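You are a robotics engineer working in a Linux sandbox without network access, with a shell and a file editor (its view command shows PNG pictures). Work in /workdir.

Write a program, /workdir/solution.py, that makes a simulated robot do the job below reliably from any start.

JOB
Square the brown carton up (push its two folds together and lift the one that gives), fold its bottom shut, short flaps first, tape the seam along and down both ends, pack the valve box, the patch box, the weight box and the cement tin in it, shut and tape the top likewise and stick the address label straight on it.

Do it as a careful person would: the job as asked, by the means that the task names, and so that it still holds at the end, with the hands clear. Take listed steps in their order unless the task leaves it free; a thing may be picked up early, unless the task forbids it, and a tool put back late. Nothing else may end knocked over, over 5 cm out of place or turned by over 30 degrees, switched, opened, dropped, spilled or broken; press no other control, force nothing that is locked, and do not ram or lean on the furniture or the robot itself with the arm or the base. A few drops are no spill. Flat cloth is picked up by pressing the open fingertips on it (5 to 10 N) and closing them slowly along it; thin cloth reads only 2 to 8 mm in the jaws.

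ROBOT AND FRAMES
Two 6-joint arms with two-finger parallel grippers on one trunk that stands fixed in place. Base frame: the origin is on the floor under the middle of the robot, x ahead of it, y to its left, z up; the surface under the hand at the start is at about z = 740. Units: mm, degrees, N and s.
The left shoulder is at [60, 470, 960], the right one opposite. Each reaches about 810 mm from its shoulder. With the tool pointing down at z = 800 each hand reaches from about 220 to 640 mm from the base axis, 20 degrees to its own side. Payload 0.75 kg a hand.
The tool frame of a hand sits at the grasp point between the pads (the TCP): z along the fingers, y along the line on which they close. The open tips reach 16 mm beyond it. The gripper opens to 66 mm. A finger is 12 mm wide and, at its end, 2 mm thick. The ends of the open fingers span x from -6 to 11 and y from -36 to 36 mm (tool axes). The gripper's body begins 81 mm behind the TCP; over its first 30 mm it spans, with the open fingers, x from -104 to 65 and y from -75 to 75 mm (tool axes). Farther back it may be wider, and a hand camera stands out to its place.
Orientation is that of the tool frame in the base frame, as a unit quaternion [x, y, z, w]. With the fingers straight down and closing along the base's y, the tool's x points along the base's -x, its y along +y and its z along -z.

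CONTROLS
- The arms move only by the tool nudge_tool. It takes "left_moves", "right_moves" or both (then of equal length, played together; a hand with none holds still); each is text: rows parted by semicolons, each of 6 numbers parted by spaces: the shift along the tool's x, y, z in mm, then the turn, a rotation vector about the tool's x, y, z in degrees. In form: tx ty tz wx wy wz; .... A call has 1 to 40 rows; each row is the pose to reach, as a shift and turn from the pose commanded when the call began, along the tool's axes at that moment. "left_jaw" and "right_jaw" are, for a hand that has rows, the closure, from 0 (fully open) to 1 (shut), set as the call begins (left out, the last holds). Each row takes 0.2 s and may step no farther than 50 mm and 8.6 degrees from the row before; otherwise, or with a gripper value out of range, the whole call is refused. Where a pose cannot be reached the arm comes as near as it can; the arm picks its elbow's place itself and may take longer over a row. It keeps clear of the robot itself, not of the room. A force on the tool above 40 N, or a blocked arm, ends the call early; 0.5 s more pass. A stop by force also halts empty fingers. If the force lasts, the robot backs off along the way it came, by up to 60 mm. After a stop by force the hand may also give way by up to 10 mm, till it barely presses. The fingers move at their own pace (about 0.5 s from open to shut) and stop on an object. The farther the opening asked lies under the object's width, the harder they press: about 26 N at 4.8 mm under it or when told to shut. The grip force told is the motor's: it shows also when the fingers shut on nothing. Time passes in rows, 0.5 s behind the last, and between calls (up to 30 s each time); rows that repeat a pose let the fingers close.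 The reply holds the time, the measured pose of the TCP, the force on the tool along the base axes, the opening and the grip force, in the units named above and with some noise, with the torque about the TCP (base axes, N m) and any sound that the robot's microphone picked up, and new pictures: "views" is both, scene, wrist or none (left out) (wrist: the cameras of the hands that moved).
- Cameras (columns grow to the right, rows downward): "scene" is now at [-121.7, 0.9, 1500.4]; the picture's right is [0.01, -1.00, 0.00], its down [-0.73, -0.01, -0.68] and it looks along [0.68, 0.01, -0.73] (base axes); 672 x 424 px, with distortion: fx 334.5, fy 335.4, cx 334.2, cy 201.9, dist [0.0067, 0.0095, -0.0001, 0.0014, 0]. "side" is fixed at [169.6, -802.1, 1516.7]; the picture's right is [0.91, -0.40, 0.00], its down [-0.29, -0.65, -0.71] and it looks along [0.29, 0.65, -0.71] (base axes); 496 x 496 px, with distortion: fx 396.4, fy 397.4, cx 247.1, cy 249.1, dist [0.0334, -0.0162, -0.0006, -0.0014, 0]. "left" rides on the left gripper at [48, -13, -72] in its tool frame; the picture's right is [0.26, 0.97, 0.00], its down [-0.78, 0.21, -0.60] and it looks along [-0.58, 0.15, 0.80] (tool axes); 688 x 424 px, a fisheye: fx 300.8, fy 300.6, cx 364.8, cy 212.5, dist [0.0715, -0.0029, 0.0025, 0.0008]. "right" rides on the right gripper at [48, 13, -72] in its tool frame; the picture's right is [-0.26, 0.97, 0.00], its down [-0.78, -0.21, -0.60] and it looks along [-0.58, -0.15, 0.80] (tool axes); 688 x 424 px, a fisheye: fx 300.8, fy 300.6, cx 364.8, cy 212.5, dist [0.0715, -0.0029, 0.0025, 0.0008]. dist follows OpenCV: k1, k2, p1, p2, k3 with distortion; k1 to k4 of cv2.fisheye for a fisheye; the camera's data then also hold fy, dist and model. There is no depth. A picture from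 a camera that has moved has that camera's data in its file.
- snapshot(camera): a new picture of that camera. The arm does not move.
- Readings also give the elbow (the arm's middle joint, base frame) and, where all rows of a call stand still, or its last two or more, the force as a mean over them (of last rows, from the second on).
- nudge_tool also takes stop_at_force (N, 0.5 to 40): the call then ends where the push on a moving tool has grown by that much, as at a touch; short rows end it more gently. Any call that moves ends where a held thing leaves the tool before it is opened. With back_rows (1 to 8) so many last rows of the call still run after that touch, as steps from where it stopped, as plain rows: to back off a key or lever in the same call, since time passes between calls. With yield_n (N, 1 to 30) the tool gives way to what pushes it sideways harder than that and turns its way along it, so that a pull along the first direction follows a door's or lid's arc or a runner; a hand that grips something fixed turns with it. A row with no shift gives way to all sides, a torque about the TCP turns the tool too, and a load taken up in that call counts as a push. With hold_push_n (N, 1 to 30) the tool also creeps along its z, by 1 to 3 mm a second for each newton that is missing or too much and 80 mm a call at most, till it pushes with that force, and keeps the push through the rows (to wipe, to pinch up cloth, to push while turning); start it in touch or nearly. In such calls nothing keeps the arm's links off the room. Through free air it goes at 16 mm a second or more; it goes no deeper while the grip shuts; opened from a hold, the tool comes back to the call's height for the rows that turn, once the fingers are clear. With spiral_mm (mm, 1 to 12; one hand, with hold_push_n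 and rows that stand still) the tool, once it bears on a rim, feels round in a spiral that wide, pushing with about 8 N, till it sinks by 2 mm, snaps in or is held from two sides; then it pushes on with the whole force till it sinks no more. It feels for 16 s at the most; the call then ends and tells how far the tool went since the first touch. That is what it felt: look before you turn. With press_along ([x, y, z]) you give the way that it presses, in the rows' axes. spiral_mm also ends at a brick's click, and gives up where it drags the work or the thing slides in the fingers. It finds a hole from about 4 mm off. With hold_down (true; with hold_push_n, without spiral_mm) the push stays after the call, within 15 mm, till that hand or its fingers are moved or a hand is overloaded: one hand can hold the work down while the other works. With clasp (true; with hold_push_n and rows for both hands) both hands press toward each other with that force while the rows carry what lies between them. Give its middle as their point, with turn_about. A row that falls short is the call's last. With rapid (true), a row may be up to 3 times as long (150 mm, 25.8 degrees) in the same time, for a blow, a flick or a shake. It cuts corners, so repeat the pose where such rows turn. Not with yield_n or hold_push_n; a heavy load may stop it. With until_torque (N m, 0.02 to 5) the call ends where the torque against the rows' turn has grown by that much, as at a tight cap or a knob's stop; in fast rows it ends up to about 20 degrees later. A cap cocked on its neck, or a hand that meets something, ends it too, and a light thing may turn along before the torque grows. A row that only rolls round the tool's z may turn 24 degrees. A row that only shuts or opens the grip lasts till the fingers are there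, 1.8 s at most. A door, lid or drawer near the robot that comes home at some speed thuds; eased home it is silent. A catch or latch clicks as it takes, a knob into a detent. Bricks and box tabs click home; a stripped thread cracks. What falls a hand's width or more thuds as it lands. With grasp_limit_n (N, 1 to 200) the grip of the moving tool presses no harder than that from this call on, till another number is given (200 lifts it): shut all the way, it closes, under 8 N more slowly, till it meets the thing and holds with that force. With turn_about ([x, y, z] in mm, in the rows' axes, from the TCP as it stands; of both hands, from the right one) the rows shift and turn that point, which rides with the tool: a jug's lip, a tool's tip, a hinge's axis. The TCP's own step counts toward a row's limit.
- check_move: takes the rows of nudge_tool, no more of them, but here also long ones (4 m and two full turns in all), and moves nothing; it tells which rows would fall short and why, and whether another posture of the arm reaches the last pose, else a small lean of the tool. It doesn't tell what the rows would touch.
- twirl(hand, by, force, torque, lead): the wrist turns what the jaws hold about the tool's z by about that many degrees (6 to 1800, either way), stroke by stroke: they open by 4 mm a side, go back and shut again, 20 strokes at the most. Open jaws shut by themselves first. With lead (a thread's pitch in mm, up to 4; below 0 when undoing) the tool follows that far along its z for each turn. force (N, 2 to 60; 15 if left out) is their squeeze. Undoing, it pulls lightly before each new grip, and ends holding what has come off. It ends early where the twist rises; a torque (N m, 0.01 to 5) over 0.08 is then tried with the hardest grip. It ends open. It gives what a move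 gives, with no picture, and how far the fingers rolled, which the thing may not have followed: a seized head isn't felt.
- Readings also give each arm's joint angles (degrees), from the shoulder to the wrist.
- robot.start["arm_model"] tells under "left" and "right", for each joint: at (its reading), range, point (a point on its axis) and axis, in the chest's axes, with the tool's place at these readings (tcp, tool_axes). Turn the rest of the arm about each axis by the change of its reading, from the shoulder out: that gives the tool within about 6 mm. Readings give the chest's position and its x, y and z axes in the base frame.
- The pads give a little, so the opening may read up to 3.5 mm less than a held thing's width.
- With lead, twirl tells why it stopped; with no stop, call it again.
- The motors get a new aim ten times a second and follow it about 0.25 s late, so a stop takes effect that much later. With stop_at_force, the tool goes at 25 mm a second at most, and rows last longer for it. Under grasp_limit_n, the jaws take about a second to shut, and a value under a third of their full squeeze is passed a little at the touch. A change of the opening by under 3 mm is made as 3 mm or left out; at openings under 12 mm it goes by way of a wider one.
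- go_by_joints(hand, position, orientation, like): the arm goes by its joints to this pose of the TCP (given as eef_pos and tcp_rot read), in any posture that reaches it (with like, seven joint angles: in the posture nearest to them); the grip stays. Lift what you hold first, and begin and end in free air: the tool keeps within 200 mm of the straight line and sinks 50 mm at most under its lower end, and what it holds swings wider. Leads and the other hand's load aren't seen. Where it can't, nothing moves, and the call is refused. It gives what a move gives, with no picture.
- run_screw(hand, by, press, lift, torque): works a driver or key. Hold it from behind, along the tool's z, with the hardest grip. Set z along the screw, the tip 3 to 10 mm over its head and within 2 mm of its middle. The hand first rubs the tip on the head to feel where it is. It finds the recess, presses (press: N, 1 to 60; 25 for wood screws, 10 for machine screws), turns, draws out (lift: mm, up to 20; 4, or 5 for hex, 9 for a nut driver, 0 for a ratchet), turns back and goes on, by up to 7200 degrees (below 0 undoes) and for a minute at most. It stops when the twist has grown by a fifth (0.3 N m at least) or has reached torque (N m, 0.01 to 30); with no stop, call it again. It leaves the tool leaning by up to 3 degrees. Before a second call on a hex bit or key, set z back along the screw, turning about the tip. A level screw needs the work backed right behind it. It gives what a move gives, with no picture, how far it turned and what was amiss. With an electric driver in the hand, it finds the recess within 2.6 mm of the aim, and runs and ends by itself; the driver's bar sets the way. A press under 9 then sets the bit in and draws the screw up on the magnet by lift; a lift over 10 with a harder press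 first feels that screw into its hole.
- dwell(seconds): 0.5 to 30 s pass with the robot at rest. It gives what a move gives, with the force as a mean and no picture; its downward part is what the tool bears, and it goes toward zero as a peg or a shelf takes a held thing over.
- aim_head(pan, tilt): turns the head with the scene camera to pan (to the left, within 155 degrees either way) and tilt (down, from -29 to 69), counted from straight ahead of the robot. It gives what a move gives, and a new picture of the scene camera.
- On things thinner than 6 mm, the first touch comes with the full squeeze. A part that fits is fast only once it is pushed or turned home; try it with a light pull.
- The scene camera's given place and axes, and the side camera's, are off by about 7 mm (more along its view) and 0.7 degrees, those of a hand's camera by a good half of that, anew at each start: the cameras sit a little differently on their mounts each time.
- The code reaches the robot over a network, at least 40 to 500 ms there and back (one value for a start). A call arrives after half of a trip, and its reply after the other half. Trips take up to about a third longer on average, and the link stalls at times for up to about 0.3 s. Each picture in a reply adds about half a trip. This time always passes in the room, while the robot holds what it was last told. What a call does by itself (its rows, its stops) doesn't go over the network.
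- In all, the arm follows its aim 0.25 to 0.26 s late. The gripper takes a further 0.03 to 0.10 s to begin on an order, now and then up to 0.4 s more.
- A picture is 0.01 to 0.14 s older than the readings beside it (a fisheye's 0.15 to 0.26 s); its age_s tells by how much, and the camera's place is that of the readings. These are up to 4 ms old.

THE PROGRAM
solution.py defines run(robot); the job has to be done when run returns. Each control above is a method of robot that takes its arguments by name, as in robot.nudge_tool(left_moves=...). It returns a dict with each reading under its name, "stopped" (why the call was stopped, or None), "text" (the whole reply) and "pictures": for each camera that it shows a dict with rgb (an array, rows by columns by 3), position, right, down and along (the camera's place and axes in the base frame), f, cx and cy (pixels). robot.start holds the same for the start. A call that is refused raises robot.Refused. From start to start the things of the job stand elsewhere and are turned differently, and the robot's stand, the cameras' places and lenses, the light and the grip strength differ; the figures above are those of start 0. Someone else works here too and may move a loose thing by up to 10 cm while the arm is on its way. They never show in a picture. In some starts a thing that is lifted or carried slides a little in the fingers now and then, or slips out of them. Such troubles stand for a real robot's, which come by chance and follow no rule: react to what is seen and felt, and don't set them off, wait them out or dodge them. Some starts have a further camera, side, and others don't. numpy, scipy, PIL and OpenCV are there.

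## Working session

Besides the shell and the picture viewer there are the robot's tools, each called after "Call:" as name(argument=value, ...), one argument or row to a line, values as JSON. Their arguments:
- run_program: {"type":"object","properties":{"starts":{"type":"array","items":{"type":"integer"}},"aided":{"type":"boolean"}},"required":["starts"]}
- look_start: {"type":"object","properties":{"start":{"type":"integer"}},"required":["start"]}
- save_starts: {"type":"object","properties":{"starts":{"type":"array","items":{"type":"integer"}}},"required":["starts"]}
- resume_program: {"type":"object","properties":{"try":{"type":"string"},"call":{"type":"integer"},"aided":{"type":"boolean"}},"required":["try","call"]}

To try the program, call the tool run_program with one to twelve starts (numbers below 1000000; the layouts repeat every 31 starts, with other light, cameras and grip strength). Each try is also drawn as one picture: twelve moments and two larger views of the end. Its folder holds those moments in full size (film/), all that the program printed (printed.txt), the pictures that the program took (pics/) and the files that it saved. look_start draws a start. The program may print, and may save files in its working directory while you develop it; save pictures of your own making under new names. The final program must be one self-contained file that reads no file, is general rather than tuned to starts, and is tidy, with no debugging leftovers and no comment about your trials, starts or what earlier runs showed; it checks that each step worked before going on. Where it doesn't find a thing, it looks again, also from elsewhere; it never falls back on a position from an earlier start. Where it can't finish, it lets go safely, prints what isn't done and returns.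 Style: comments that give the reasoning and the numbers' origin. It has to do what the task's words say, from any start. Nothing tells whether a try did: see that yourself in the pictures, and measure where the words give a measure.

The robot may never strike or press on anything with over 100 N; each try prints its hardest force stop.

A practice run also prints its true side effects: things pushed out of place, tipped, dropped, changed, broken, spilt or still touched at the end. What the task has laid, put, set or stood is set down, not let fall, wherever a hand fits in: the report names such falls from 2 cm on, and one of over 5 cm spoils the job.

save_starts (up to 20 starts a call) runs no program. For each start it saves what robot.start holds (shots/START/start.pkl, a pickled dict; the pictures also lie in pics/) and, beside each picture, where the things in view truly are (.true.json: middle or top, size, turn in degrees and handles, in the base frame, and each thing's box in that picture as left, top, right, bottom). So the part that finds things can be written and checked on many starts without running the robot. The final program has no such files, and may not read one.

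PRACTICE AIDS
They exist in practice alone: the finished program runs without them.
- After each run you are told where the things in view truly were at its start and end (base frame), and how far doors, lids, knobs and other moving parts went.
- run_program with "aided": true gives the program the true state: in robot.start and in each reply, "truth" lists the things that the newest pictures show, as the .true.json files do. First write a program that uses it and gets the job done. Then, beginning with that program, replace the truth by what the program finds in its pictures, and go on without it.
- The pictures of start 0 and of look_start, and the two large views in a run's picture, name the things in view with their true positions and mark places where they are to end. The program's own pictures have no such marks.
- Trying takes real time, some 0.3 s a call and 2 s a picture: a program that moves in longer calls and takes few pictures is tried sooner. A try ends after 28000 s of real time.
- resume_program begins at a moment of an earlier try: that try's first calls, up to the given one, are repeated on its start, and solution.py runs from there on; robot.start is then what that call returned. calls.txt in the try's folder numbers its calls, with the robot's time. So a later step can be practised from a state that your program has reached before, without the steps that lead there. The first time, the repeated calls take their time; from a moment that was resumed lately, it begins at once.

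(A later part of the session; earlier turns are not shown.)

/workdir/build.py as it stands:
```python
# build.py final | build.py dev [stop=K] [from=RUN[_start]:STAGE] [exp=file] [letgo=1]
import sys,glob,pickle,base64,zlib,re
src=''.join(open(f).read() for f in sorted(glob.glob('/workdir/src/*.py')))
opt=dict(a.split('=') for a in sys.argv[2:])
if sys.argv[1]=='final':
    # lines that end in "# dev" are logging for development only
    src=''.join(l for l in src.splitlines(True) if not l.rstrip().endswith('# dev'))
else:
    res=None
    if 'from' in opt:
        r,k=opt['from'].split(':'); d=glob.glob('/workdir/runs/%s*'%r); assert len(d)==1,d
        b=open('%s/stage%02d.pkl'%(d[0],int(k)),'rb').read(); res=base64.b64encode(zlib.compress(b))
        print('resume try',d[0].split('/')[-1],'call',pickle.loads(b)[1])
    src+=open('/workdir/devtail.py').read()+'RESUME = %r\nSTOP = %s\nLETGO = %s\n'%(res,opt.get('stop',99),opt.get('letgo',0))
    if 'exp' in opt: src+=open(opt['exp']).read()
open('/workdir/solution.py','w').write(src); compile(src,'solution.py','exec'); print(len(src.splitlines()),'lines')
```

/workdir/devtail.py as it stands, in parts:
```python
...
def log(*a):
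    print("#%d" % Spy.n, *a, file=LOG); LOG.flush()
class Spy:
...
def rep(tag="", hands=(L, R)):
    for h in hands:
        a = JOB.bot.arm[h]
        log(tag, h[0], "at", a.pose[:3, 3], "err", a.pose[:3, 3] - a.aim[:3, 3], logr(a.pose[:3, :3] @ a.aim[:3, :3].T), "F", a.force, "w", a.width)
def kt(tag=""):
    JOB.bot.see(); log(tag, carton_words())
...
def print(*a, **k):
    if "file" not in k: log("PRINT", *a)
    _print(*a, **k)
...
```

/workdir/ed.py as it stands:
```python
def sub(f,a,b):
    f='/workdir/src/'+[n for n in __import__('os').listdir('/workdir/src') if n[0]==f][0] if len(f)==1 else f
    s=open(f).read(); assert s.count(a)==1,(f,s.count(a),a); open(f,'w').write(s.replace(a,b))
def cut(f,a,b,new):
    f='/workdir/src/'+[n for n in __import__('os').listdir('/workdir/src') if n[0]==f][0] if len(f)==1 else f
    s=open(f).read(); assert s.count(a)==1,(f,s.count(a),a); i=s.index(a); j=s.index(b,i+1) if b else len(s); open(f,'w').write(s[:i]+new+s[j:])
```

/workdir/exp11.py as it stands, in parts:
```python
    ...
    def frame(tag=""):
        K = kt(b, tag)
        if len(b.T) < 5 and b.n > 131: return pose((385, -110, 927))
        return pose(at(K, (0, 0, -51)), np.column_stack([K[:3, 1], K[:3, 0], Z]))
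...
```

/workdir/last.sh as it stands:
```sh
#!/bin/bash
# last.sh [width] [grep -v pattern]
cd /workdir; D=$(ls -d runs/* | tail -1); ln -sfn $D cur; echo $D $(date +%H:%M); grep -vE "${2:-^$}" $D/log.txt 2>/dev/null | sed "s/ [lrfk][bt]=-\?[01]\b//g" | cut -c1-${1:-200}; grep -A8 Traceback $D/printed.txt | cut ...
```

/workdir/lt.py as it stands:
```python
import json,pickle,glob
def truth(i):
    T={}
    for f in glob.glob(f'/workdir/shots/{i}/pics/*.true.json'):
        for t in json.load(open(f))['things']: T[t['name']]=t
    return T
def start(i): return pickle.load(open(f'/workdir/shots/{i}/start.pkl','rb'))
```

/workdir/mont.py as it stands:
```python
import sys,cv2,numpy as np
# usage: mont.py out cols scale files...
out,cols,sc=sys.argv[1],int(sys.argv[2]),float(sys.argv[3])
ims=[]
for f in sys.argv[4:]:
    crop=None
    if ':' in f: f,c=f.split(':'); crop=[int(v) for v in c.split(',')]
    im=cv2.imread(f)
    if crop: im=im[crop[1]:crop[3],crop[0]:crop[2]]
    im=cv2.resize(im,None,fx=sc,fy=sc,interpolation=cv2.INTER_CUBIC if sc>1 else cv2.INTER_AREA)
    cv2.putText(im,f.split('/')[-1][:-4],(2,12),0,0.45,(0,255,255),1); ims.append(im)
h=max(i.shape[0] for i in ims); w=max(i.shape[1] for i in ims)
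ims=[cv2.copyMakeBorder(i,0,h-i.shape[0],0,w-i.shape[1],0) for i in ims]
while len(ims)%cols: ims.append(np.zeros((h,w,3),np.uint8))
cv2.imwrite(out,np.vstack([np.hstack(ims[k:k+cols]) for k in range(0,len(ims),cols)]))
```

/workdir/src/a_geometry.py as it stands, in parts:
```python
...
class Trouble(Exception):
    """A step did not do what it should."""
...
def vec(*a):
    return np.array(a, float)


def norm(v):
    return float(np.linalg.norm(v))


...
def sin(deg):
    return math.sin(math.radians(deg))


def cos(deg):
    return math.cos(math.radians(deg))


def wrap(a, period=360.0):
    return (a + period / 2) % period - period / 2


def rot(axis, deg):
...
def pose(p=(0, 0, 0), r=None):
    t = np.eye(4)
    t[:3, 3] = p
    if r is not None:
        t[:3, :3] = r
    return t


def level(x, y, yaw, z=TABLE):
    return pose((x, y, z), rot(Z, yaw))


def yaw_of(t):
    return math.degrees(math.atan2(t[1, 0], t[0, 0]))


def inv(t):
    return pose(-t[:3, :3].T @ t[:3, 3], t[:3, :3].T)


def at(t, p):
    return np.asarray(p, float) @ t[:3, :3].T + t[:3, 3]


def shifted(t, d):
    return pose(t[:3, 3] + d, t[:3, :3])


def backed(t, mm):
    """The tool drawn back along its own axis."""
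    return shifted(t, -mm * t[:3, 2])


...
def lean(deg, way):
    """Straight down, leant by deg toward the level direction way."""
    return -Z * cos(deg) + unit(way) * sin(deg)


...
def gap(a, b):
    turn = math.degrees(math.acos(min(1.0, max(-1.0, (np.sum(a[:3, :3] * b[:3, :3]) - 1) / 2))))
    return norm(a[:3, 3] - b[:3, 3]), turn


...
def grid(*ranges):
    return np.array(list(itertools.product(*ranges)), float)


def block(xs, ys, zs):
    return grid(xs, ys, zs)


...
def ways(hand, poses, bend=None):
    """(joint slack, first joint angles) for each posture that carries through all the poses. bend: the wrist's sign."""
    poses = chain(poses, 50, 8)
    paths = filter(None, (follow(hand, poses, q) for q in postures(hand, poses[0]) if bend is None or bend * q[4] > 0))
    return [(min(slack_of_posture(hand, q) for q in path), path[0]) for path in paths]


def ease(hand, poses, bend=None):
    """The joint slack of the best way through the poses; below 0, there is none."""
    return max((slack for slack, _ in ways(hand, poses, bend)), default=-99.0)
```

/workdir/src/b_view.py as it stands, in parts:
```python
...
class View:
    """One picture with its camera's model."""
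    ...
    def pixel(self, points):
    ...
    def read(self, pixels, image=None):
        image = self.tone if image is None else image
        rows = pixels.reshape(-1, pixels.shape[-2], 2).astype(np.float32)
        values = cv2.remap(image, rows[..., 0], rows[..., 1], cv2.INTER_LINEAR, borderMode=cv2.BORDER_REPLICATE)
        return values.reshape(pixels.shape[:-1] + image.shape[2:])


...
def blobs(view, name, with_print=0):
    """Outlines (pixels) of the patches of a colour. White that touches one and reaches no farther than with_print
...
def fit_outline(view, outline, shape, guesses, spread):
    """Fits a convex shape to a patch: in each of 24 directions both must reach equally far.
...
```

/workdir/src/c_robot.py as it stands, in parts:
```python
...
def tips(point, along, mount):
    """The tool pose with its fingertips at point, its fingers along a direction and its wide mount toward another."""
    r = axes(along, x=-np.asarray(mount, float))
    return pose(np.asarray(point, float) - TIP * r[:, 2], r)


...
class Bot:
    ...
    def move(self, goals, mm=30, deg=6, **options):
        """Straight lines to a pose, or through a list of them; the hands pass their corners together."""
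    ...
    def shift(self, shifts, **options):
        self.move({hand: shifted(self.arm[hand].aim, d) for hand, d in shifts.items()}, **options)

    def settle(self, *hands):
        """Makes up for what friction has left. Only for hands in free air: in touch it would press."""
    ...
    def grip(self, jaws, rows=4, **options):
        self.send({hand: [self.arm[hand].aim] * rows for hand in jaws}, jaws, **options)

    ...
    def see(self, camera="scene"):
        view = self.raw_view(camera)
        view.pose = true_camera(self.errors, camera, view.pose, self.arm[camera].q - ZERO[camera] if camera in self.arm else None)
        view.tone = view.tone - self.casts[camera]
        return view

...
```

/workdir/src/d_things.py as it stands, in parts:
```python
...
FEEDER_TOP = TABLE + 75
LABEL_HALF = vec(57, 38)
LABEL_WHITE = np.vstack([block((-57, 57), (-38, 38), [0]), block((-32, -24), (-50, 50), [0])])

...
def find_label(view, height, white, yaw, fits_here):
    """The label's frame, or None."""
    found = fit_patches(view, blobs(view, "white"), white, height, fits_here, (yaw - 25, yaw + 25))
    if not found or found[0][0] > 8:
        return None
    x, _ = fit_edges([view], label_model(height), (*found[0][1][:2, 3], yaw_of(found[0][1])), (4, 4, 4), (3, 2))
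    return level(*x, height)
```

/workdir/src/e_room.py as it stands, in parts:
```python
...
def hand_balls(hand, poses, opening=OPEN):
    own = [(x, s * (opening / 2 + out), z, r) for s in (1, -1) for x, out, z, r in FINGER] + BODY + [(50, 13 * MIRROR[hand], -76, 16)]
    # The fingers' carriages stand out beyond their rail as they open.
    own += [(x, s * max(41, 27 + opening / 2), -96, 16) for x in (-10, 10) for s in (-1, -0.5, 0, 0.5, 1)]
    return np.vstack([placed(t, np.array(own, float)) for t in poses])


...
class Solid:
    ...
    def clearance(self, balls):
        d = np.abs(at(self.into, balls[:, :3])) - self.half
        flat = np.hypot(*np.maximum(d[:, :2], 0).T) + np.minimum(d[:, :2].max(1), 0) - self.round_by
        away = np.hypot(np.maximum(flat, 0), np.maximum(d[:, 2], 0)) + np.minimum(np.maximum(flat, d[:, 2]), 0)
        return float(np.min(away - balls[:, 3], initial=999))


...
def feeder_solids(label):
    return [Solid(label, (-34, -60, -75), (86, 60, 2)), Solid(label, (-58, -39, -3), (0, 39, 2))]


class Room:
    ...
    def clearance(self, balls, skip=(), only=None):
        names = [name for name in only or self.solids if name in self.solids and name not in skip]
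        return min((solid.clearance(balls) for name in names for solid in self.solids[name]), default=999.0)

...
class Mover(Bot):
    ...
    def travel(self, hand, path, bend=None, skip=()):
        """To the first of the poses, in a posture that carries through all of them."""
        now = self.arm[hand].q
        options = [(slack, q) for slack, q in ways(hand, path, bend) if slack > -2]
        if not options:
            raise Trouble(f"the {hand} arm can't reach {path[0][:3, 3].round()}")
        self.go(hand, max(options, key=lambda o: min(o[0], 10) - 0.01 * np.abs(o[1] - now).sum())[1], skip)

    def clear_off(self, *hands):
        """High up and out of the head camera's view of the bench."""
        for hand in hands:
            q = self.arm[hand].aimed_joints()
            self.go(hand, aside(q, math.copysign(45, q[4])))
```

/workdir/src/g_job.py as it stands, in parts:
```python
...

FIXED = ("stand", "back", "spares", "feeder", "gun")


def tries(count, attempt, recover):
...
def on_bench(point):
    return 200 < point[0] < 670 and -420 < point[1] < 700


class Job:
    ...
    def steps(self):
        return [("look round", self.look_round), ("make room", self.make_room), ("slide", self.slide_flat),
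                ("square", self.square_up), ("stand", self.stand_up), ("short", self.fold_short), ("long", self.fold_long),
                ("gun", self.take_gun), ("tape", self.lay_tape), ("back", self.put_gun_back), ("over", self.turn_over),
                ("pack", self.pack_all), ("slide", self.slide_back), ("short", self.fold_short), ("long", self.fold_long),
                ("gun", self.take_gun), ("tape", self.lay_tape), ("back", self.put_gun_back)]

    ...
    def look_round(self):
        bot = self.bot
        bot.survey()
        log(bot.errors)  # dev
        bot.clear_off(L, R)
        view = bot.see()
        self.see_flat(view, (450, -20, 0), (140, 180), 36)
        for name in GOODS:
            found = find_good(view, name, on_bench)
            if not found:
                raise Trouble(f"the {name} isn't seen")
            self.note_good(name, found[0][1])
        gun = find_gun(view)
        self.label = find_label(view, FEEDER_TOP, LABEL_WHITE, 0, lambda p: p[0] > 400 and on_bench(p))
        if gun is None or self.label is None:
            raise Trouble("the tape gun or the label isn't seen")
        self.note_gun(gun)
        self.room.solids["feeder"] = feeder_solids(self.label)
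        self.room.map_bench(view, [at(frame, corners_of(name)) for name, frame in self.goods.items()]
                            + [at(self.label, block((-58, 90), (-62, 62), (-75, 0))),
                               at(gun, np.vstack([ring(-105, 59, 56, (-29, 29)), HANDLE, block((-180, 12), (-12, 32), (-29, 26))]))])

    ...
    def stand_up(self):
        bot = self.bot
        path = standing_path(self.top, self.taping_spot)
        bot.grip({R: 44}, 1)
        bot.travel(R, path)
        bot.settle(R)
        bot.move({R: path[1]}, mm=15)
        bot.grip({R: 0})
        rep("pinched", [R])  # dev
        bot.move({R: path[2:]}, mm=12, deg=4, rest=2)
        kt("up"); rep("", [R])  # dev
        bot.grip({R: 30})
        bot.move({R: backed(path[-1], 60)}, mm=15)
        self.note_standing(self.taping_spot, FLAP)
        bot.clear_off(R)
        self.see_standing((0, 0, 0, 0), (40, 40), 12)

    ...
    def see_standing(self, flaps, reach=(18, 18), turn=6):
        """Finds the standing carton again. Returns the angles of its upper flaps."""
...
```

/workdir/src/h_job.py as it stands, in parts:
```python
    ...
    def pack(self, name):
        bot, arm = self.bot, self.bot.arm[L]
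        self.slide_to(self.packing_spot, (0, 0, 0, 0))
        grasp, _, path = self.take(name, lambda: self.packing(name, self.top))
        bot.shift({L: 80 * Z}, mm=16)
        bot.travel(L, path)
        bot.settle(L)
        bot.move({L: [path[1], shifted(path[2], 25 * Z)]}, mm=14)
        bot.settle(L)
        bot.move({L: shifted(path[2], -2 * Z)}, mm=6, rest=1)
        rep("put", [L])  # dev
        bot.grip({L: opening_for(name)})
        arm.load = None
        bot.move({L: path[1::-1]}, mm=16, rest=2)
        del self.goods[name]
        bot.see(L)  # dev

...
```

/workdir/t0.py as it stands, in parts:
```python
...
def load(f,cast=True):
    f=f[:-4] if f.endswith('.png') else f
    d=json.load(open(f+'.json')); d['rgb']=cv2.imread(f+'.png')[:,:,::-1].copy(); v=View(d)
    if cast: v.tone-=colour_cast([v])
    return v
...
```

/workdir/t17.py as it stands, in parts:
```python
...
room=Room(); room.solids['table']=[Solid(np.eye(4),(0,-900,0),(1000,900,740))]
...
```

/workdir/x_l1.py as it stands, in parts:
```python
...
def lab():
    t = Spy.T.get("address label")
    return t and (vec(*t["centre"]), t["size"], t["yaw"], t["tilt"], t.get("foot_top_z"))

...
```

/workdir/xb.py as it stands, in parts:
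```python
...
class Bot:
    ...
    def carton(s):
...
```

```bash
cd /workdir && ./last.sh 150; python3 mont.py v/a.png 4 0.55 cur/s*_right.png cur/s*_left.png
```

```text
runs/093_start0 07:06
#541 -99.0 35.54315091915795
#541 -99.0
#542 FAILED experiment Trouble("the left arm can't reach [ 403. -123.  941.]") [('experiment', 2111), ('travel', 1094)][ WARN:0@0.011] global loadsave.cpp:275 findDecoder imread_('cur/s*_right.png'): can't open/read file: check file path/integrity
Traceback (most recent call last):
  File "/workdir/mont.py", line 10, in <module>
    im=cv2.resize(im,None,fx=sc,fy=sc,interpolation=cv2.INTER_CUBIC if sc>1 else cv2.INTER_AREA)
cv2.error: OpenCV(4.12.0) /io/opencv/modules/imgproc/src/resize.cpp:4208: error: (-215:Assertion failed) !ssize.empty() in function 'resize'
```

View /workdir/v/a.png

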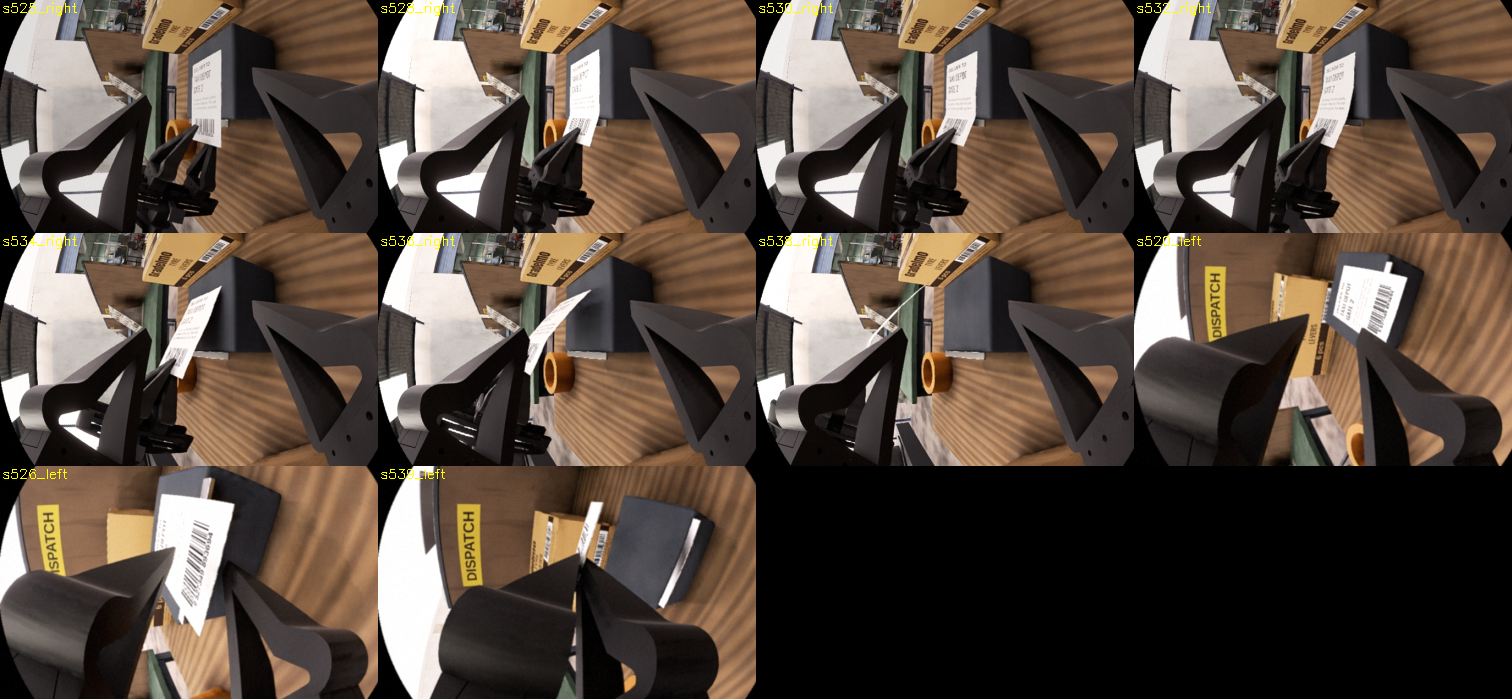

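```bash
cd /workdir && cat > t23.py <<'EOF'
exec(open('t17.py').read().split("for front")[0])
def on_label(slant, twist=0, depth=15):
    way = vec(cos(twist), sin(twist), 0)
    return tips((depth - 57, 0, 0), lean(90 - slant, way), np.cross(Z, way))
for T in (level(388,-177,38,843),level(415,-178,40,843),level(345,-55,18,843),level(390,-55,18,843)):
  print(T[:2,3])
  for ac in (42,-42):
    goal = T @ level(ac, 0, -90, 2)
    for sl in (27,35):
        print(' ',ac,sl,end=': ')
        for tw in (-30,-15,0,15,30):
            def laying(a): return goal @ shifted(on_label(sl, tw), vec(99 - 99 * cos(a), 0, 99 * sin(a)))
            path = [shifted(laying(sl+13), 25 * Z)] + [laying(a) for a in (sl+13, 30, 20, 10, 4)]+[shifted(laying(4),40*T[:3,1])]
            print(tw,[(round(s),int(np.sign(q[4]))) for s,q in ways(L,path)],'st%.0f'%room.clearance(hand_balls(L,path,14),only=['stand']),end=' ')
        print()
EOF
python3 t23.py
```

```text
[ 388. -177.]
  42 27: -30 [(20, 1)] st123 -15 [(3, 1)] st105 0 [(4, -1)] st92 15 [(22, -1)] st74 30 [(17, -1)] st62 
  42 35: -30 [(17, 1)] st131 -15 [] st115 0 [(4, -1)] st100 15 [(20, -1)] st83 30 [(14, -1)] st72 
  -42 27: -30 [(12, 1)] st72 -15 [(-5, 1)] st54 0 [(12, -1)] st33 15 [(17, -1)] st20 30 [(5, -1)] st16 
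  -42 35: -30 [(9, 1)] st84 -15 [] st64 0 [(12, -1)] st46 15 [(14, -1)] st36 30 [] st32 
[ 415. -178.]
  42 27: -30 [(20, 1)] st141 -15 [(2, 1)] st123 0 [(4, -1)] st103 15 [(21, -1)] st85 30 [(14, -1)] st76 
  42 35: -30 [(17, 1)] st149 -15 [] st133 0 [(4, -1)] st119 15 [(19, -1)] st102 30 [(3, -1)] st92 
  -42 27: -30 [(12, 1)] st87 -15 [(-5, 1)] st73 0 [(12, -1)] st52 15 [(15, -1)] st36 30 [] st27 
  -42 35: -30 [(10, 1), (-3, -1)] st98 -15 [] st83 0 [(-4, 1), (12, -1)] st63 15 [(7, -1)] st49 30 [] st42 
[345. -55.]
  42 27: -30 [(31, 1), (14, -1)] st141 -15 [(31, 1), (18, -1)] st121 0 [(15, 1), (15, -1)] st101 15 [(6, -1)] st87 30 [(16, 1), (16, -1)] st69 
  42 35: -30 [(33, 1), (-2, -1)] st144 -15 [(28, 1)] st129 0 [(11, 1)] st111 15 [(-5, 1), (-5, -1)] st97 30 [(11, -1)] st78 
  -42 27: -30 [(36, 1), (18, -1)] st77 -15 [(23, 1), (23, -1)] st63 0 [(10, 1), (10, -1)] st41 15 [(11, 1), (11, -1)] st22 30 [(23, 1), (25, -1)] st15 
  -42 35: -30 [(34, 1), (-1, -1)] st84 -15 [(19, 1)] st74 0 [(2, 1)] st52 15 [(4, -1)] st37 30 [(21, -1)] st32 
[390. -55.]
  42 27: -30 [(26, 1), (8, -1)] st182 -15 [(32, 1), (12, -1)] st161 0 [(18, 1), (18, -1)] st140 15 [(4, 1), (4, -1)] st122 30 [(11, 1), (11, -1)] st98 
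  42 35: -30 [(28, 1)] st185 -15 [(31, 1)] st167 0 [(15, 1)] st148 15 [] st134 30 [(7, -1)] st119 
  -42 27: -30 [(32, 1), (14, -1)] st111 -15 [(26, 1), (19, -1)] st92 0 [(11, 1), (11, -1)] st75 15 [(3, 1), (6, -1)] st57 30 [(20, 1), (20, -1)] st38 
  -42 35: -30 [(34, 1), (-4, -1)] st115 -15 [(23, 1)] st101 0 [(6, 1)] st87 15 [] st67 30 [(16, -1)] st50 
```

```bash
cd /workdir && cat >> src/f_moves.py <<'EOF'


def on_label(slant, twist):
    """The left hand on the label's free end, 15 mm in, with that end bent up by slant. In the label's frame."""
    way = vec(cos(twist), sin(twist), 0)
    return pose((15 - LABEL_HALF[0], 0, 0), rot(Y, slant)) @ tips((0, 0, 0), way, np.cross(Z, way))


def peeling(label, slant, twist):
    """Look, approach, pinch and peel."""
    tool = label @ on_label(slant, twist)
    return [shifted(backed(tool, 50), 40 * Z), backed(tool, 30), tool] + [shifted(tool, label[:3, :3] @ d) for d in ((5, 0, 45), (10, 0, 130))]


def label_place(top):
    """As on the picture board: in the middle of one flap, lengthwise."""
    return top @ level(42, 0, -90, 2)


def sticking(top, twist):
    """The label hangs 14 degrees steeper than the fingers. Its far edge is set down first, and the hand sinks round it.
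    With less than 30 degrees of slant the lower finger's root would meet the carton before its tip."""
    tool, free = on_label(30, twist), 2 * LABEL_HALF[0] - 15
    path = [label_place(top) @ shifted(tool, free * vec(1 - cos(angle), 0, sin(angle))) for angle in (44, 34, 24, 14, 4)]
    return [shifted(path[0], 25 * Z)] + path


def smoothing(top, along, height):
    """The right hand's fingertips on the label; slanted, so that they slide."""
    return label_place(top) @ tips((along, 0, height), lean(25, -X), -X)
EOF
cat > x_l2.py <<'EOF'

def lab():
    t = Spy.T.get("address label")
    return t and (at(inv(JOB.top), t["centre"]), "yaw", round(wrap(t["yaw"] - yaw_of(JOB.top), 180)), t["tilt"], t.get("foot_top_z"))

def experiment(J):
    bot = J.bot; arm = bot.arm[L]
    bot.clear_off(L, R)
    J.see_standing((90, 90, 90, 90)); top = J.top
    J.label = find_label(bot.see(), FEEDER_TOP, LABEL_WHITE, 0, lambda p: p[0] > 400 and on_bench(p))
    opts = []
    for slant in (20, 30):
        for tw in (-30, -22, 0, 15, 22):
            path = peeling(J.label, slant, tw)
            m = (J.room.clearance(hand_balls(L, path[:3], 26), skip=("feeder",)), ease(L, path), ease(L, sticking(top, tw)))
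            log(slant, tw, vec(*m)); opts.append((min(m), slant, tw))
    _, slant, tw = max(opts)
    bot.grip({L: 26}, 1)
    bot.travel(L, peeling(J.label, slant, tw))
    bot.grip({L: 26}, 2)
    f = find_label(bot.see(L), FEEDER_TOP, LABEL_WHITE, yaw_of(J.label), lambda p: norm(p[:2] - J.label[:2, 3]) < 60)
    log("wrist", f is not None and (f[:3, 3], yaw_of(f)))
    if f is not None: J.label = f
    path = peeling(J.label, slant, tw)
    bot.move({L: path[1]}); bot.settle(L)
    bot.move({L: path[2]}, mm=8); bot.settle(L)
    rep("at", [L])
    bot.grip({L: 0}, 6, grasp_limit_n=200)
    rep("shut", [L])
    bot.move({L: path[3:]}, mm=6, rest=2)
    path = sticking(top, tw)
    bot.travel(L, path)
    bot.settle(L); bot.grip({L: 0}, 2); bot.see(); log(lab())
    for p in path[1:]:
        bot.move({L: p}, mm=5, rest=2); rep("", [L]); bot.see(); log(lab())
    bot.see(L)
    bot.grip({R: 40}, 1)
    bot.travel(R, [smoothing(top, 45, 60), smoothing(top, 45, 0), smoothing(top, -50, 0)])
    bot.settle(R); bot.grip({R: 40}, 2); bot.see(R)
    bot.move({R: smoothing(top, 45, -8)}, mm=6, rest=2); rep("press", [R]); bot.see(R); log(lab())
    bot.move({R: smoothing(top, 5, -8)}, mm=6, rest=2); rep("wipe", [R]); bot.see(R); log(lab()); kt()
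    bot.move({L: shifted(path[-1], 5 * Z)}, jaws={L: 14}, rest=3); bot.see(R); log(lab())
    bot.move({L: shifted(path[-1], 7 * Z + 35 * top[:3, 1])}, mm=5, rest=2); bot.see(R); log(lab())
    bot.shift({L: 80 * Z + 30 * top[:3, 1]}); bot.see(R); log(lab())
    bot.move({R: smoothing(top, -50, -8)}, mm=6, rest=2); rep("wipe", [R]); log(lab())
    bot.move({R: [smoothing(top, -50, 60), smoothing(top, 45, 60)]}, rest=2); bot.see(R)
    bot.clear_off(L, R); kt(); log(lab())
EOF
python3 build.py dev from=091:18 exp=x_l2.py
```

```text
resume try 091_start0 call 509
2166 lines
```

Call:
resume_program(
  try="091_start0",
  call=509,
  aided=true,
)

```text
start 0: the program ran to its end; ended at 1118 s after 52 calls; force stops 0; side effects: none; picture: runs/094_start0/film.png
truly, at the start (base frame, mm): brown carton middle [440.0, -215.0, 742.0], turned -90.0 degrees; valve box middle [290.0, -31.0, 761.0], turned -102.0 degrees; brown carton inside top [395.0, -215.0, 828.0], turned -90.0 degrees; patch box middle [338.0, 147.0, 756.0], turned -21.0 degrees; weight box middle [435.0, 77.0, 757.0], turned 72.0 degrees; cement tin middle [445.0, 0.0, 766.0], turned -90.0 degrees; address label middle [555.0, 30.0, 815.0], turned -90.0 degrees; brown carton back wall middle [440.0, -385.0, 752.0], turned to 178.0 degrees (shut 90.0, open 0.0); brown carton back top flap middle [534.0, -385.0, 752.0], turned to 0.0 degrees (shut 90.0, open 0.0); brown carton right wall middle [440.0, -420.0, 745.0], turned to 2.0 degrees (shut 90.0, open 0.0); brown carton right top flap middle [530.0, -420.0, 745.0], turned to -0.0 degrees (shut 90.0, open 0.0); brown carton back bottom flap middle [346.0, -385.0, 752.0], turned to 0.0 degrees (shut 90.0, open 0.0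); brown carton front top flap middle [534.0, -215.0, 742.0], turned to 0.0 degrees (shut 90.0, open 0.0); brown carton right bottom flap middle [350.0, -420.0, 745.0], turned to -0.0 degrees (shut 90.0, open 0.0); brown carton left wall middle [440.0, -180.0, 749.0], turned to 2.0 degrees (shut 90.0, open 0.0); brown carton left top flap middle [530.0, -180.0, 749.0], turned to 0.0 degrees (shut 90.0, open 0.0)
truly, at the end (base frame, mm): brown carton middle [430.0, -91.0, 792.0], turned -49.0 degrees; address label middle [396.0, -115.0, 845.0], turned -138.0 degrees; brown carton right top flap middle [416.0, -209.0, 839.0], turned to 89.9 degrees (shut 90.0, open 0.0); brown carton back top flap middle [333.0, -179.0, 843.0], turned to 90.1 degrees (shut 90.0, open 0.0); brown carton right wall middle [444.0, -242.0, 792.0], turned to 88.7 degrees (shut 90.0, open 0.0); brown carton front top flap middle [397.0, -119.0, 843.0], turned to 90.2 degrees (shut 90.0, open 0.0)
truly, parts that move: brown carton back wall turns from 90 (shut) to 0 (open) degrees: 178 at the start, 91.3 to 178 on the way, 91.3 at the end; brown carton back top flap turns from 90 (shut) to 0 (open) degrees: 0 at the start, 0 to 90.2 on the way, 90.1 at the end; brown carton right wall turns from 90 (shut) to 0 (open) degrees: 2 at the start, 2 to 88.7 on the way, 88.7 at the end; brown carton right top flap turns from 90 (shut) to 0 (open) degrees: -0 at the start, -0 to 90 on the way, 89.9 at the end; brown carton back bottom flap turns from 90 (shut) to 0 (open) degrees: 0 at the start, 0 to 0 on the way, 0 at the end; brown carton front top flap turns from 90 (shut) to 0 (open) degrees: 0 at the start, 0 to 90.3 on the way, 90.2 at the end; brown carton right bottom flap turns from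 90 (shut) to 0 (open) degrees: -0 at the start, -0 to -0 on the way, -0 at the end; brown carton left wall turns from 90 (shut) to 0 (open) degrees: 2 at the start, 2 to 88.7 on the way, 88.7 at the end
```

```bash
cd /workdir && ./last.sh 150; rm v/a.png; python3 mont.py v/a.png 4 0.55 cur/s*_right.png cur/s*_left.png
```

```text
runs/094_start0 07:10
#512 standing [ 388.7 -176.8   38.5    0.2   82.5   82.7   89.    78.4] 0.52 K [ 383.2 -172.5  792. ] yaw 38.4 l_z -0.00 h_z 1.00 th 89 rt=90 ft=90 kt
#513 20 -30 [32.5 18.3 22.1]
#513 20 -22 [28.7 21.6 13.8]
#513 20 0 [-11.8  14.2   4.3]
#513 20 15 [-31.6   3.5  22.1]
#513 20 22 [-35.2 -99.   18.9]
#513 30 -30 [42.4  6.9 22.1]
#513 30 -22 [36.5 16.4 13.8]
#513 30 0 [11.6 17.2  4.3]
#513 30 15 [-17.5   5.7  22.1]
#513 30 22 [-23.  -99.   18.9]
#517 wrist (array([565.4,  26.3, 815. ]), 0.3786525443860021)
#521 at l at [510.4  34.6 817.5] err [ 0.1  0.6 -2.2] [0.5 0.1 0.2] F [-6.3  8.7  7. ] w 26.0
#522 shut l at [512.4  31.6 826. ] err [ 2.1 -2.3  6.3] [-0.3 -1.   0.2] F [-3.6  2.3  7.2] w 0.0
#528 (array([41.5, -7.7, 71. ]), 'yaw', 0, 43, [878.0, 951.0])
#529  l at [ 412.5 -124.4  920.7] err [1.  0.7 0. ] [-0.1  0.3  0.4] F [ 1.6 -2.2  3.6] w 0.0
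#530 (array([42.7, -6.2, 44. ]), 'yaw', 1, 43, [851.0, 924.0])
#531  l at [ 405.2 -115.7  903.3] err [ 0.5  1.  -4. ] [0.3 0.3 0.2] F [ 12.5 -15.3  -6.6] w 0.0
#532 (array([42.6,  1.6, 33. ]), 'yaw', 1, 35, [844.0, 907.0])
#533  l at [ 401.4 -109.   890.9] err [ 1.9  1.1 -1.3] [-0.   0.2  0.4] F [ 11.1 -13.4  -5.9] w 0.0
#534 (array([42.9,  5.2, 26. ]), 'yaw', 1, 26, [844.0, 894.0])
#535  l at [ 399.2 -103.6  876.2] err [3.2 2.1 0.3] [ 0.1 -0.1  0.5] F [ 2.1 -2.5  2.9] w 0.0
#536 (array([44.6,  9. , 18. ]), 'yaw', 1, 16, [844.0, 878.0])
#537  l at [ 397.2 -102.1  861.1] err [2.9 1.4 2.3] [-0.2  0.   0.4] F [ 1.5 -2.8  3.9] w 0.0
#538 (array([43. , 10.2, 11. ]), 'yaw', 1, 1, [844.0, 864.0])
#545 press r at [ 454.5 -189.2  863.9] err [ 0.7  1.9 12.4] [ 0.7 -0.2  0. ] F [ 4.9 -2.  21.1] w 40.5
#546 (array([43.6, 11. , 11. ]), 'yaw', 1, 0, [844.0, 864.0])
#547 wipe r at [ 431.5 -155.3  865.8] err [ 2.6  4.5 14.3] [ 0.9 -1.4  0.1] F [5.8 2.5 1.8] w 40.0
#548 (array([43.6, 11. , 11. ]), 'yaw', 1, 0, [844.0, 864.0])
#549  K [ 383.  -172.4  792. ] yaw 38.5 l_z -0.00 h_z 1.00 th 89 lt=89 rt=90 ft=90 kt=90
#551 (array([44.1, 13.2,  8. ]), 'yaw', 1, 6, [844.0, 858.0])
#553 (array([43.3, 13.8,  5. ]), 'yaw', 1, 0, [844.0, 851.0])
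#555 (array([43.3, 13.8,  5. ]), 'yaw', 1, 0, [845.0, 851.0])
#556 wipe r at [ 401.6 -117.9  865.9] err [ 7.  -1.1 14.4] [ 0.9 -1.7 -0.5] F [13.4  2.9  6.1] w 39.8
#556 (array([43.3, 13.8,  5. ]), 'yaw', 1, 0, [845.0, 851.0])
#561  K [ 365.4 -149.2  792.1] yaw 40.5 l_z 0.00 h_z 1.00 th 89 rt=89 ft=90 kt=90
#561 (array([44.2, 43.8,  2. ]), 'yaw', 3, 0, [844.0, 845.0])
```

View /workdir/v/a.png

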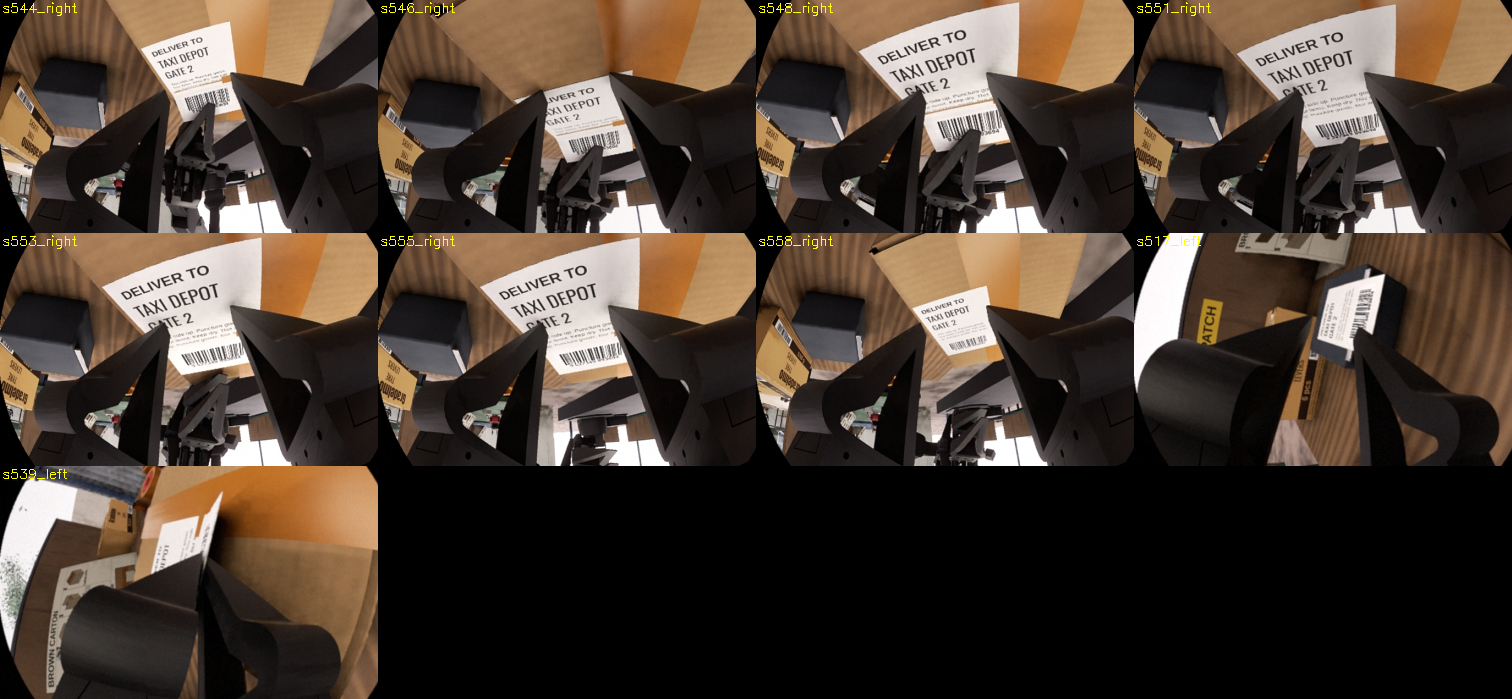

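```bash
cd /workdir; cat > /tmp/e1.py <<'EOF'
from ed import *
cut('f','def on_label(',None,'''def on_label(slant, twist, across=0.0):
    """The left hand on the label's free end, 15 mm in, with that end bent up by slant. In the label's frame."""
    way = vec(cos(twist), sin(twist), 0)
    return pose((15 - LABEL_HALF[0], across, 0), rot(Y, slant)) @ tips((0, 0, 0), way, np.cross(Z, way))


def peeling(label, slant, twist):
    """Look, approach, pinch and peel."""
    tool = label @ on_label(slant, twist)
    return [shifted(backed(tool, 50), 60 * Z), backed(tool, 30), tool] + [shifted(tool, label[:3, :3] @ d) for d in ((5, 0, 45), (10, 0, 130))]


def label_place(top):
    """As on the picture board: in the middle of one flap, lengthwise."""
    return top @ level(42, 0, -90, 2)


def sticking(top, twist, across=0.0):
    """The label hangs 12 degrees steeper than the fingers. Its far edge is set down first, and the hand sinks round it.
    With less than 30 degrees of slant the lower finger's root would meet the carton before its tip."""
    tool, free = on_label(30, twist, across), 2 * LABEL_HALF[0] - 15
    path = [label_place(top) @ shifted(tool, free * vec(1.04 - cos(angle), 0, sin(angle))) for angle in (42, 34, 24, 14, 4)]
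    return [shifted(path[0], 25 * Z)] + path


def dabbing(top, along, height):
    """The right hand's fingertips on the label."""
    return label_place(top) @ tips((along, 0, height), lean(25, -X), -X)
''')
sub('d','''LABEL_WHITE = np.vstack([block((-57, 57), (-38, 38), [0]), block''','''LABEL_SHEET = block((-57, 57), (-38, 38), [0])
LABEL_WHITE = np.vstack([LABEL_SHEET, block''')
EOF
python3 /tmp/e1.py; cat >> src/h_job.py <<'EOF'

    # ------------------------------------------------------------ the label

    def see_label(self, camera):
        label = find_label(self.bot.see(camera), FEEDER_TOP, LABEL_WHITE, 0 if self.label is None else yaw_of(self.label),
                           lambda p: p[0] > 400 and on_bench(p) and (camera == "scene" or norm((p - self.label[:3, 3])[:2]) < 130))
        log("label", camera, label is not None and (label[:2, 3], round(yaw_of(label), 1)))  # dev
        if label is not None:
            self.label, self.room.solids["feeder"] = label, feeder_solids(label)
        return label is not None

    def take_label(self):
        """Returns the twist of the pinch. The fingers come askew: straight, the wrist would be straight over the carton."""
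        bot = self.bot

        def margin(choice):
            path = peeling(self.label, *choice)
            return min(self.room.clearance(hand_balls(L, path[:3], 26), skip=("feeder",)), ease(L, path), ease(L, sticking(self.top, choice[1])))

        if not self.see_label("scene"):
            raise Trouble("the label isn't seen on its feeder")
        bot.grip({L: 26}, 1)
        for _ in range(3):
            before, choice = self.label, max(itertools.product((20, 30), (-38, -30, -22, 0, 15, 22)), key=margin)
            log("label way", choice, margin(choice))  # dev
            bot.travel(L, peeling(before, *choice))
            bot.grip({L: 26}, 2)
            if not self.see_label(L) or gap(before, self.label)[0] < 15:
                break
        path = peeling(self.label, *choice)
        for tool in path[1:3]:
            bot.move({L: tool}, mm=10)
            bot.settle(L)
        bot.grip({L: 0}, 6, grasp_limit_n=200)
        bot.move({L: path[3:]}, mm=6)
        return choice[1]

    def see_held_label(self, twist):
        """The label's turn and shift in the left fingers, as the right hand's camera sees it hanging."""
        view, pinch = self.bot.see(R), self.bot.arm[L].pose @ inv(on_label(0, twist)) @ pose((15 - LABEL_HALF[0]) * X)

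        def corners(x):
            return at(pinch @ pose(x[:3], rot(Z, x[3]) @ rot(Y, x[4])), LABEL_SHEET + (LABEL_HALF[0] - 15) * X)

        middle = view.pixel(corners(vec(0, 0, 0, 0, 12)).mean(0))
        fits = [fit_outline(view, outline, corners, [(0, 0, 0, 0, 12)], vec(8, 8, 2, 15, 6)) for outline in blobs(view, "white")
                if norm(outline.mean(0) - middle) < 70]
        x, miss = min(fits, key=lambda f: f[1], default=(None, 99))
        log("held label", x, miss)  # dev
        if miss > 5:
            raise Trouble("the label isn't seen in the fingers")
        return x[3], x[1]

    def stick_label(self):
        bot = self.bot
        bot.clear_off(L, R)
        self.see_standing(SHUT)
        top, twist = self.top, self.take_label()
        bot.grip({R: 46}, 1)
        bot.travel(L, sticking(top, twist))
        bot.travel(R, [dabbing(top, 125, 85), dabbing(top, 45, 0), dabbing(top, -50, 0)])
        bot.settle(L, R)
        bot.grip({L: 0}, 1)
        turn, across = self.see_held_label(twist)
        path = sticking(top, twist - turn, -across)
        bot.move({L: path[0]})
        bot.settle(L)
        bot.move({L: path[1:]}, mm=5)
        # The right hand presses the label down, and holds it while the left finger is drawn off the glue.
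        # It dabs with about 10 N, as a wipe would drag the carton along.
        dabs = [[dabbing(top, along, height) for height in (12, -6, -6, 12)] for along in range(50, -51, -10)]
        bot.move({R: sum(dabs[:5], []) + dabs[5][:3]}, mm=9)
        bot.move({L: shifted(path[-1], 5 * Z)}, jaws={L: 14}, rest=3)
        bot.move({L: [shifted(path[-1], top[:3, :3] @ d) for d in ((0, 35, 7), (0, 65, 90))]}, mm=8)
        bot.move({R: dabs[5][3:] + sum(dabs[6:], []) + [dabbing(top, -50, 70)]}, mm=9)
        bot.clear_off(L, R)
        self.see_standing(SHUT)
        place = label_place(self.top)
        label = find_label(bot.see(), place[2, 3], LABEL_SHEET, yaw_of(place), lambda p: norm((p - place[:3, 3])[:2]) < 60)
        if label is None:
            raise Trouble("the label isn't seen on the carton")
        log("stuck", (inv(place) @ label)[:2, 3], wrap(yaw_of(label) - yaw_of(place), 180), Spy.T.get("address label"))  # dev
        if abs(wrap(yaw_of(label) - yaw_of(place), 180)) > 8:
            raise Trouble("the label is askew")
EOF
cat > /tmp/e1.py <<'EOF'
from ed import *
import re
for f in ('src/g_job.py','src/h_job.py'):
    s=open(f).read().replace('(90, 90, 90, 90)','SHUT').replace('see_standing((0, 0, 0, 0)','see_standing(UPRIGHT').replace('_spot, (0, 0, 0, 0))','_spot, UPRIGHT)'); open(f,'w').write(s)
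sub('g','''"feeder", "gun")
''','''"feeder", "gun")
UPRIGHT, SHUT = (0, 0, 0, 0), (90, 90, 90, 90)      # angles of the four upper flaps
''')
sub('g','''("tape", self.lay_tape), ("back", self.put_gun_back)]''','''("tape", self.lay_tape), ("back", self.put_gun_back), ("label", self.stick_label)]''')
sub('g','''        self.label = find_label(view, FEEDER_TOP, LABEL_WHITE, 0, lambda p: p[0] > 400 and on_bench(p))
        if gun is None or self.label is None:''','''        if gun is None or not self.see_label("scene"):''')
sub('g','''        self.room.solids["feeder"] = feeder_solids(self.label)
''','')
EOF
python3 /tmp/e1.py; python3 build.py dev from=091:18; cat t0.py; cat > t24.py <<'EOF'
exec(open('t0.py').read())
def ld(f):
    d,c,a=pickle.load(open(f+'.pkl','rb')); v=View.__new__(View); vars(v).update(d); v.rgb=cv2.imread(f+'.png')[:,:,::-1].copy()
    r,g,b=np.moveaxis(np.log(v.rgb.astype(np.float32)+4),2,0); v.tone=np.dstack([r-g,g-b,(r+g+b)/3])-c; return v
np.set_printoptions(precision=2,suppress=True,linewidth=200)
for f,top in (('runs/091_start0/s509_scene',level(388.5,-176.5,38.7,843)),('runs/089_start0/s282_scene',level(370.5,-174.3,40.8,927))):
    v=ld(f)
    for ac in (0,12,-12,50,-50):
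        t=v.read(v.pixel(at(top,grid([ac],range(-112,113,25),[2]))));print(ac,t[:,0],t[:,1].mean().round(2),t[:,2].mean().round(2))
    for ac in (0,12,-12,50,-50):
        t=v.read(v.pixel(at(top,grid([ac],[125],range(-5,-70,-8)))));print('w',ac,t[:,0],t[:,1].mean().round(2),t[:,2].mean().round(2))
EOF
python3 t24.py
```

```text
resume try 091_start0 call 509
2203 lines
import json,glob,pickle,os,sys,time
exec(compile(''.join(open(f).read() for f in sorted(glob.glob('/workdir/src/*.py'))),'src','exec'))
from lt import truth
np.set_printoptions(precision=1,suppress=True,linewidth=200)
def load(f,cast=True):
    f=f[:-4] if f.endswith('.png') else f
    d=json.load(open(f+'.json')); d['rgb']=cv2.imread(f+'.png')[:,:,::-1].copy(); v=View(d)
    if cast: v.tone-=colour_cast([v])
    return v
def draw(v,lines,panels=(),im=None,col=(0,255,255),s=1):
    im=cv2.resize(v.rgb[:,:,::-1],None,fx=s,fy=s,interpolation=cv2.INTER_CUBIC) if im is None else im
    p,_=dots(np.array(lines),dot_counts(np.array(lines),7)); p=p[unhidden(v.eye,p,panels)]
    for u in (v.pixel(p)+0.5)*s:
        if 0<=u[0]<im.shape[1] and 0<=u[1]<im.shape[0]: im[int(u[1]),int(u[0])]=col
    return im
def save(ims,name='a',cols=None):
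    cols=cols or len(ims); ims=list(ims)
    h=max(i.shape[0] for i in ims); w=max(i.shape[1] for i in ims)
    ims=[cv2.copyMakeBorder(i,0,h-i.shape[0],0,w-i.shape[1],0) for i in ims]
    while len(ims)%cols: ims.append(np.zeros((h,w,3),np.uint8))
    cv2.imwrite(f'/workdir/v/{name}.png',np.vstack([np.hstack(ims[k:k+cols]) for k in range(0,len(ims),cols)]))
def crop(v,im,c,w=130,h=80,s=1):
    u=(v.pixel(np.array(c,float))*s).astype(int); w*=s; h*=s
    return cv2.copyMakeBorder(im,h,h,w,w,0)[max(0,u[1]):u[1]+2*h,max(0,u[0]):u[0]+2*w]
def survey(d):
    vs,casts,T=pickle.load(open(f'/workdir/runs/{d}/survey.pkl','rb')); out=[]
    names=[L,R]*2+['scene']+[L,R]*6+['scene']*9
    for w,name in zip(vs,names):
        v=View.__new__(View); vars(v).update(w); r,g,b=np.moveaxis(np.log(v.rgb.astype(np.float32)+4),2,0)
        v.tone=np.dstack([r-g,g-b,(r+g+b)/3])-casts[name]; v.name=name; out.append(v)
    A={}
    for f in sorted(glob.glob(f'/workdir/runs/{d}/truth*.pkl')): A.update(pickle.load(open(f,'rb')))
    return out,A
def shot(d,n):
    f=glob.glob(f'/workdir/runs/{d}*/s{n:03d}_*.pkl')[0]; w,cast,arms=pickle.load(open(f,'rb'))
    v=View.__new__(View); vars(v).update(w); v.rgb=cv2.imread(f[:-3]+'png')[:,:,::-1].copy()
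    r,g,b=np.moveaxis(np.log(v.rgb.astype(np.float32)+4),2,0); v.tone=np.dstack([r-g,g-b,(r+g+b)/3])-cast; v.arms=arms
    t=os.path.dirname(f)+f'/truth{n:03d}.pkl'; v.T=pickle.load(open(t,'rb')) if os.path.exists(t) else {}
    return v
0 [0.21 0.22 0.22 0.21 0.21 0.2  0.2  0.2  0.19] 0.38 0.34
12 [0.22 0.22 0.23 0.22 0.22 0.22 0.22 0.21 0.21] 0.4 0.32
-12 [0.2  0.2  0.2  0.21 0.2  0.2  0.2  0.19 0.19] 0.36 0.35
50 [0.12 0.14 0.13 0.13 0.12 0.12 0.12 0.12 0.11] 0.3 0.35
-50 [0.12 0.12 0.13 0.14 0.14 0.13 0.13 0.11 0.11] 0.3 0.34
w 0 [0.49 0.51 0.53 0.49 0.43 0.44 0.52 0.56 0.55] 1.1 -0.54
w 12 [0.46 0.53 0.48 0.51 0.43 0.43 0.52 0.55 0.55] 1.09 -0.54
w -12 [0.49 0.52 0.5  0.5  0.43 0.44 0.52 0.56 0.55] 1.08 -0.53
w 50 [0.21 0.23 0.23 0.24 0.24 0.23 0.24 0.27 0.28] 0.37 -0.17
w -50 [0.24 0.22 0.22 0.23 0.23 0.23 0.26 0.29 0.28] 0.4 -0.27
0 [0.2  0.2  0.2  0.19 0.19 0.19 0.18 0.19 0.18] 0.37 0.36
12 [0.2  0.21 0.21 0.21 0.21 0.2  0.2  0.2  0.2 ] 0.4 0.34
-12 [0.19 0.19 0.19 0.19 0.19 0.19 0.19 0.18 0.19] 0.37 0.37
50 [0.13 0.14 0.13 0.13 0.13 0.13 0.13 0.13 0.13] 0.31 0.33
-50 [0.11 0.11 0.1  0.1  0.1  0.1  0.1  0.1  0.1 ] 0.29 0.39
w 0 [0.47 0.49 0.5  0.5  0.51 0.5  0.44 0.27 0.23] 0.95 -0.32
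w 12 [0.49 0.5  0.49 0.49 0.5  0.49 0.41 0.27 0.22] 0.92 -0.31
w -12 [0.49 0.48 0.48 0.49 0.49 0.49 0.45 0.29 0.23] 0.94 -0.32
w 50 [0.21 0.23 0.24 0.22 0.24 0.24 0.23 0.23 0.24] 0.35 -0.06
w -50 [0.2  0.21 0.22 0.21 0.21 0.22 0.22 0.21 0.22] 0.34 0.01
```

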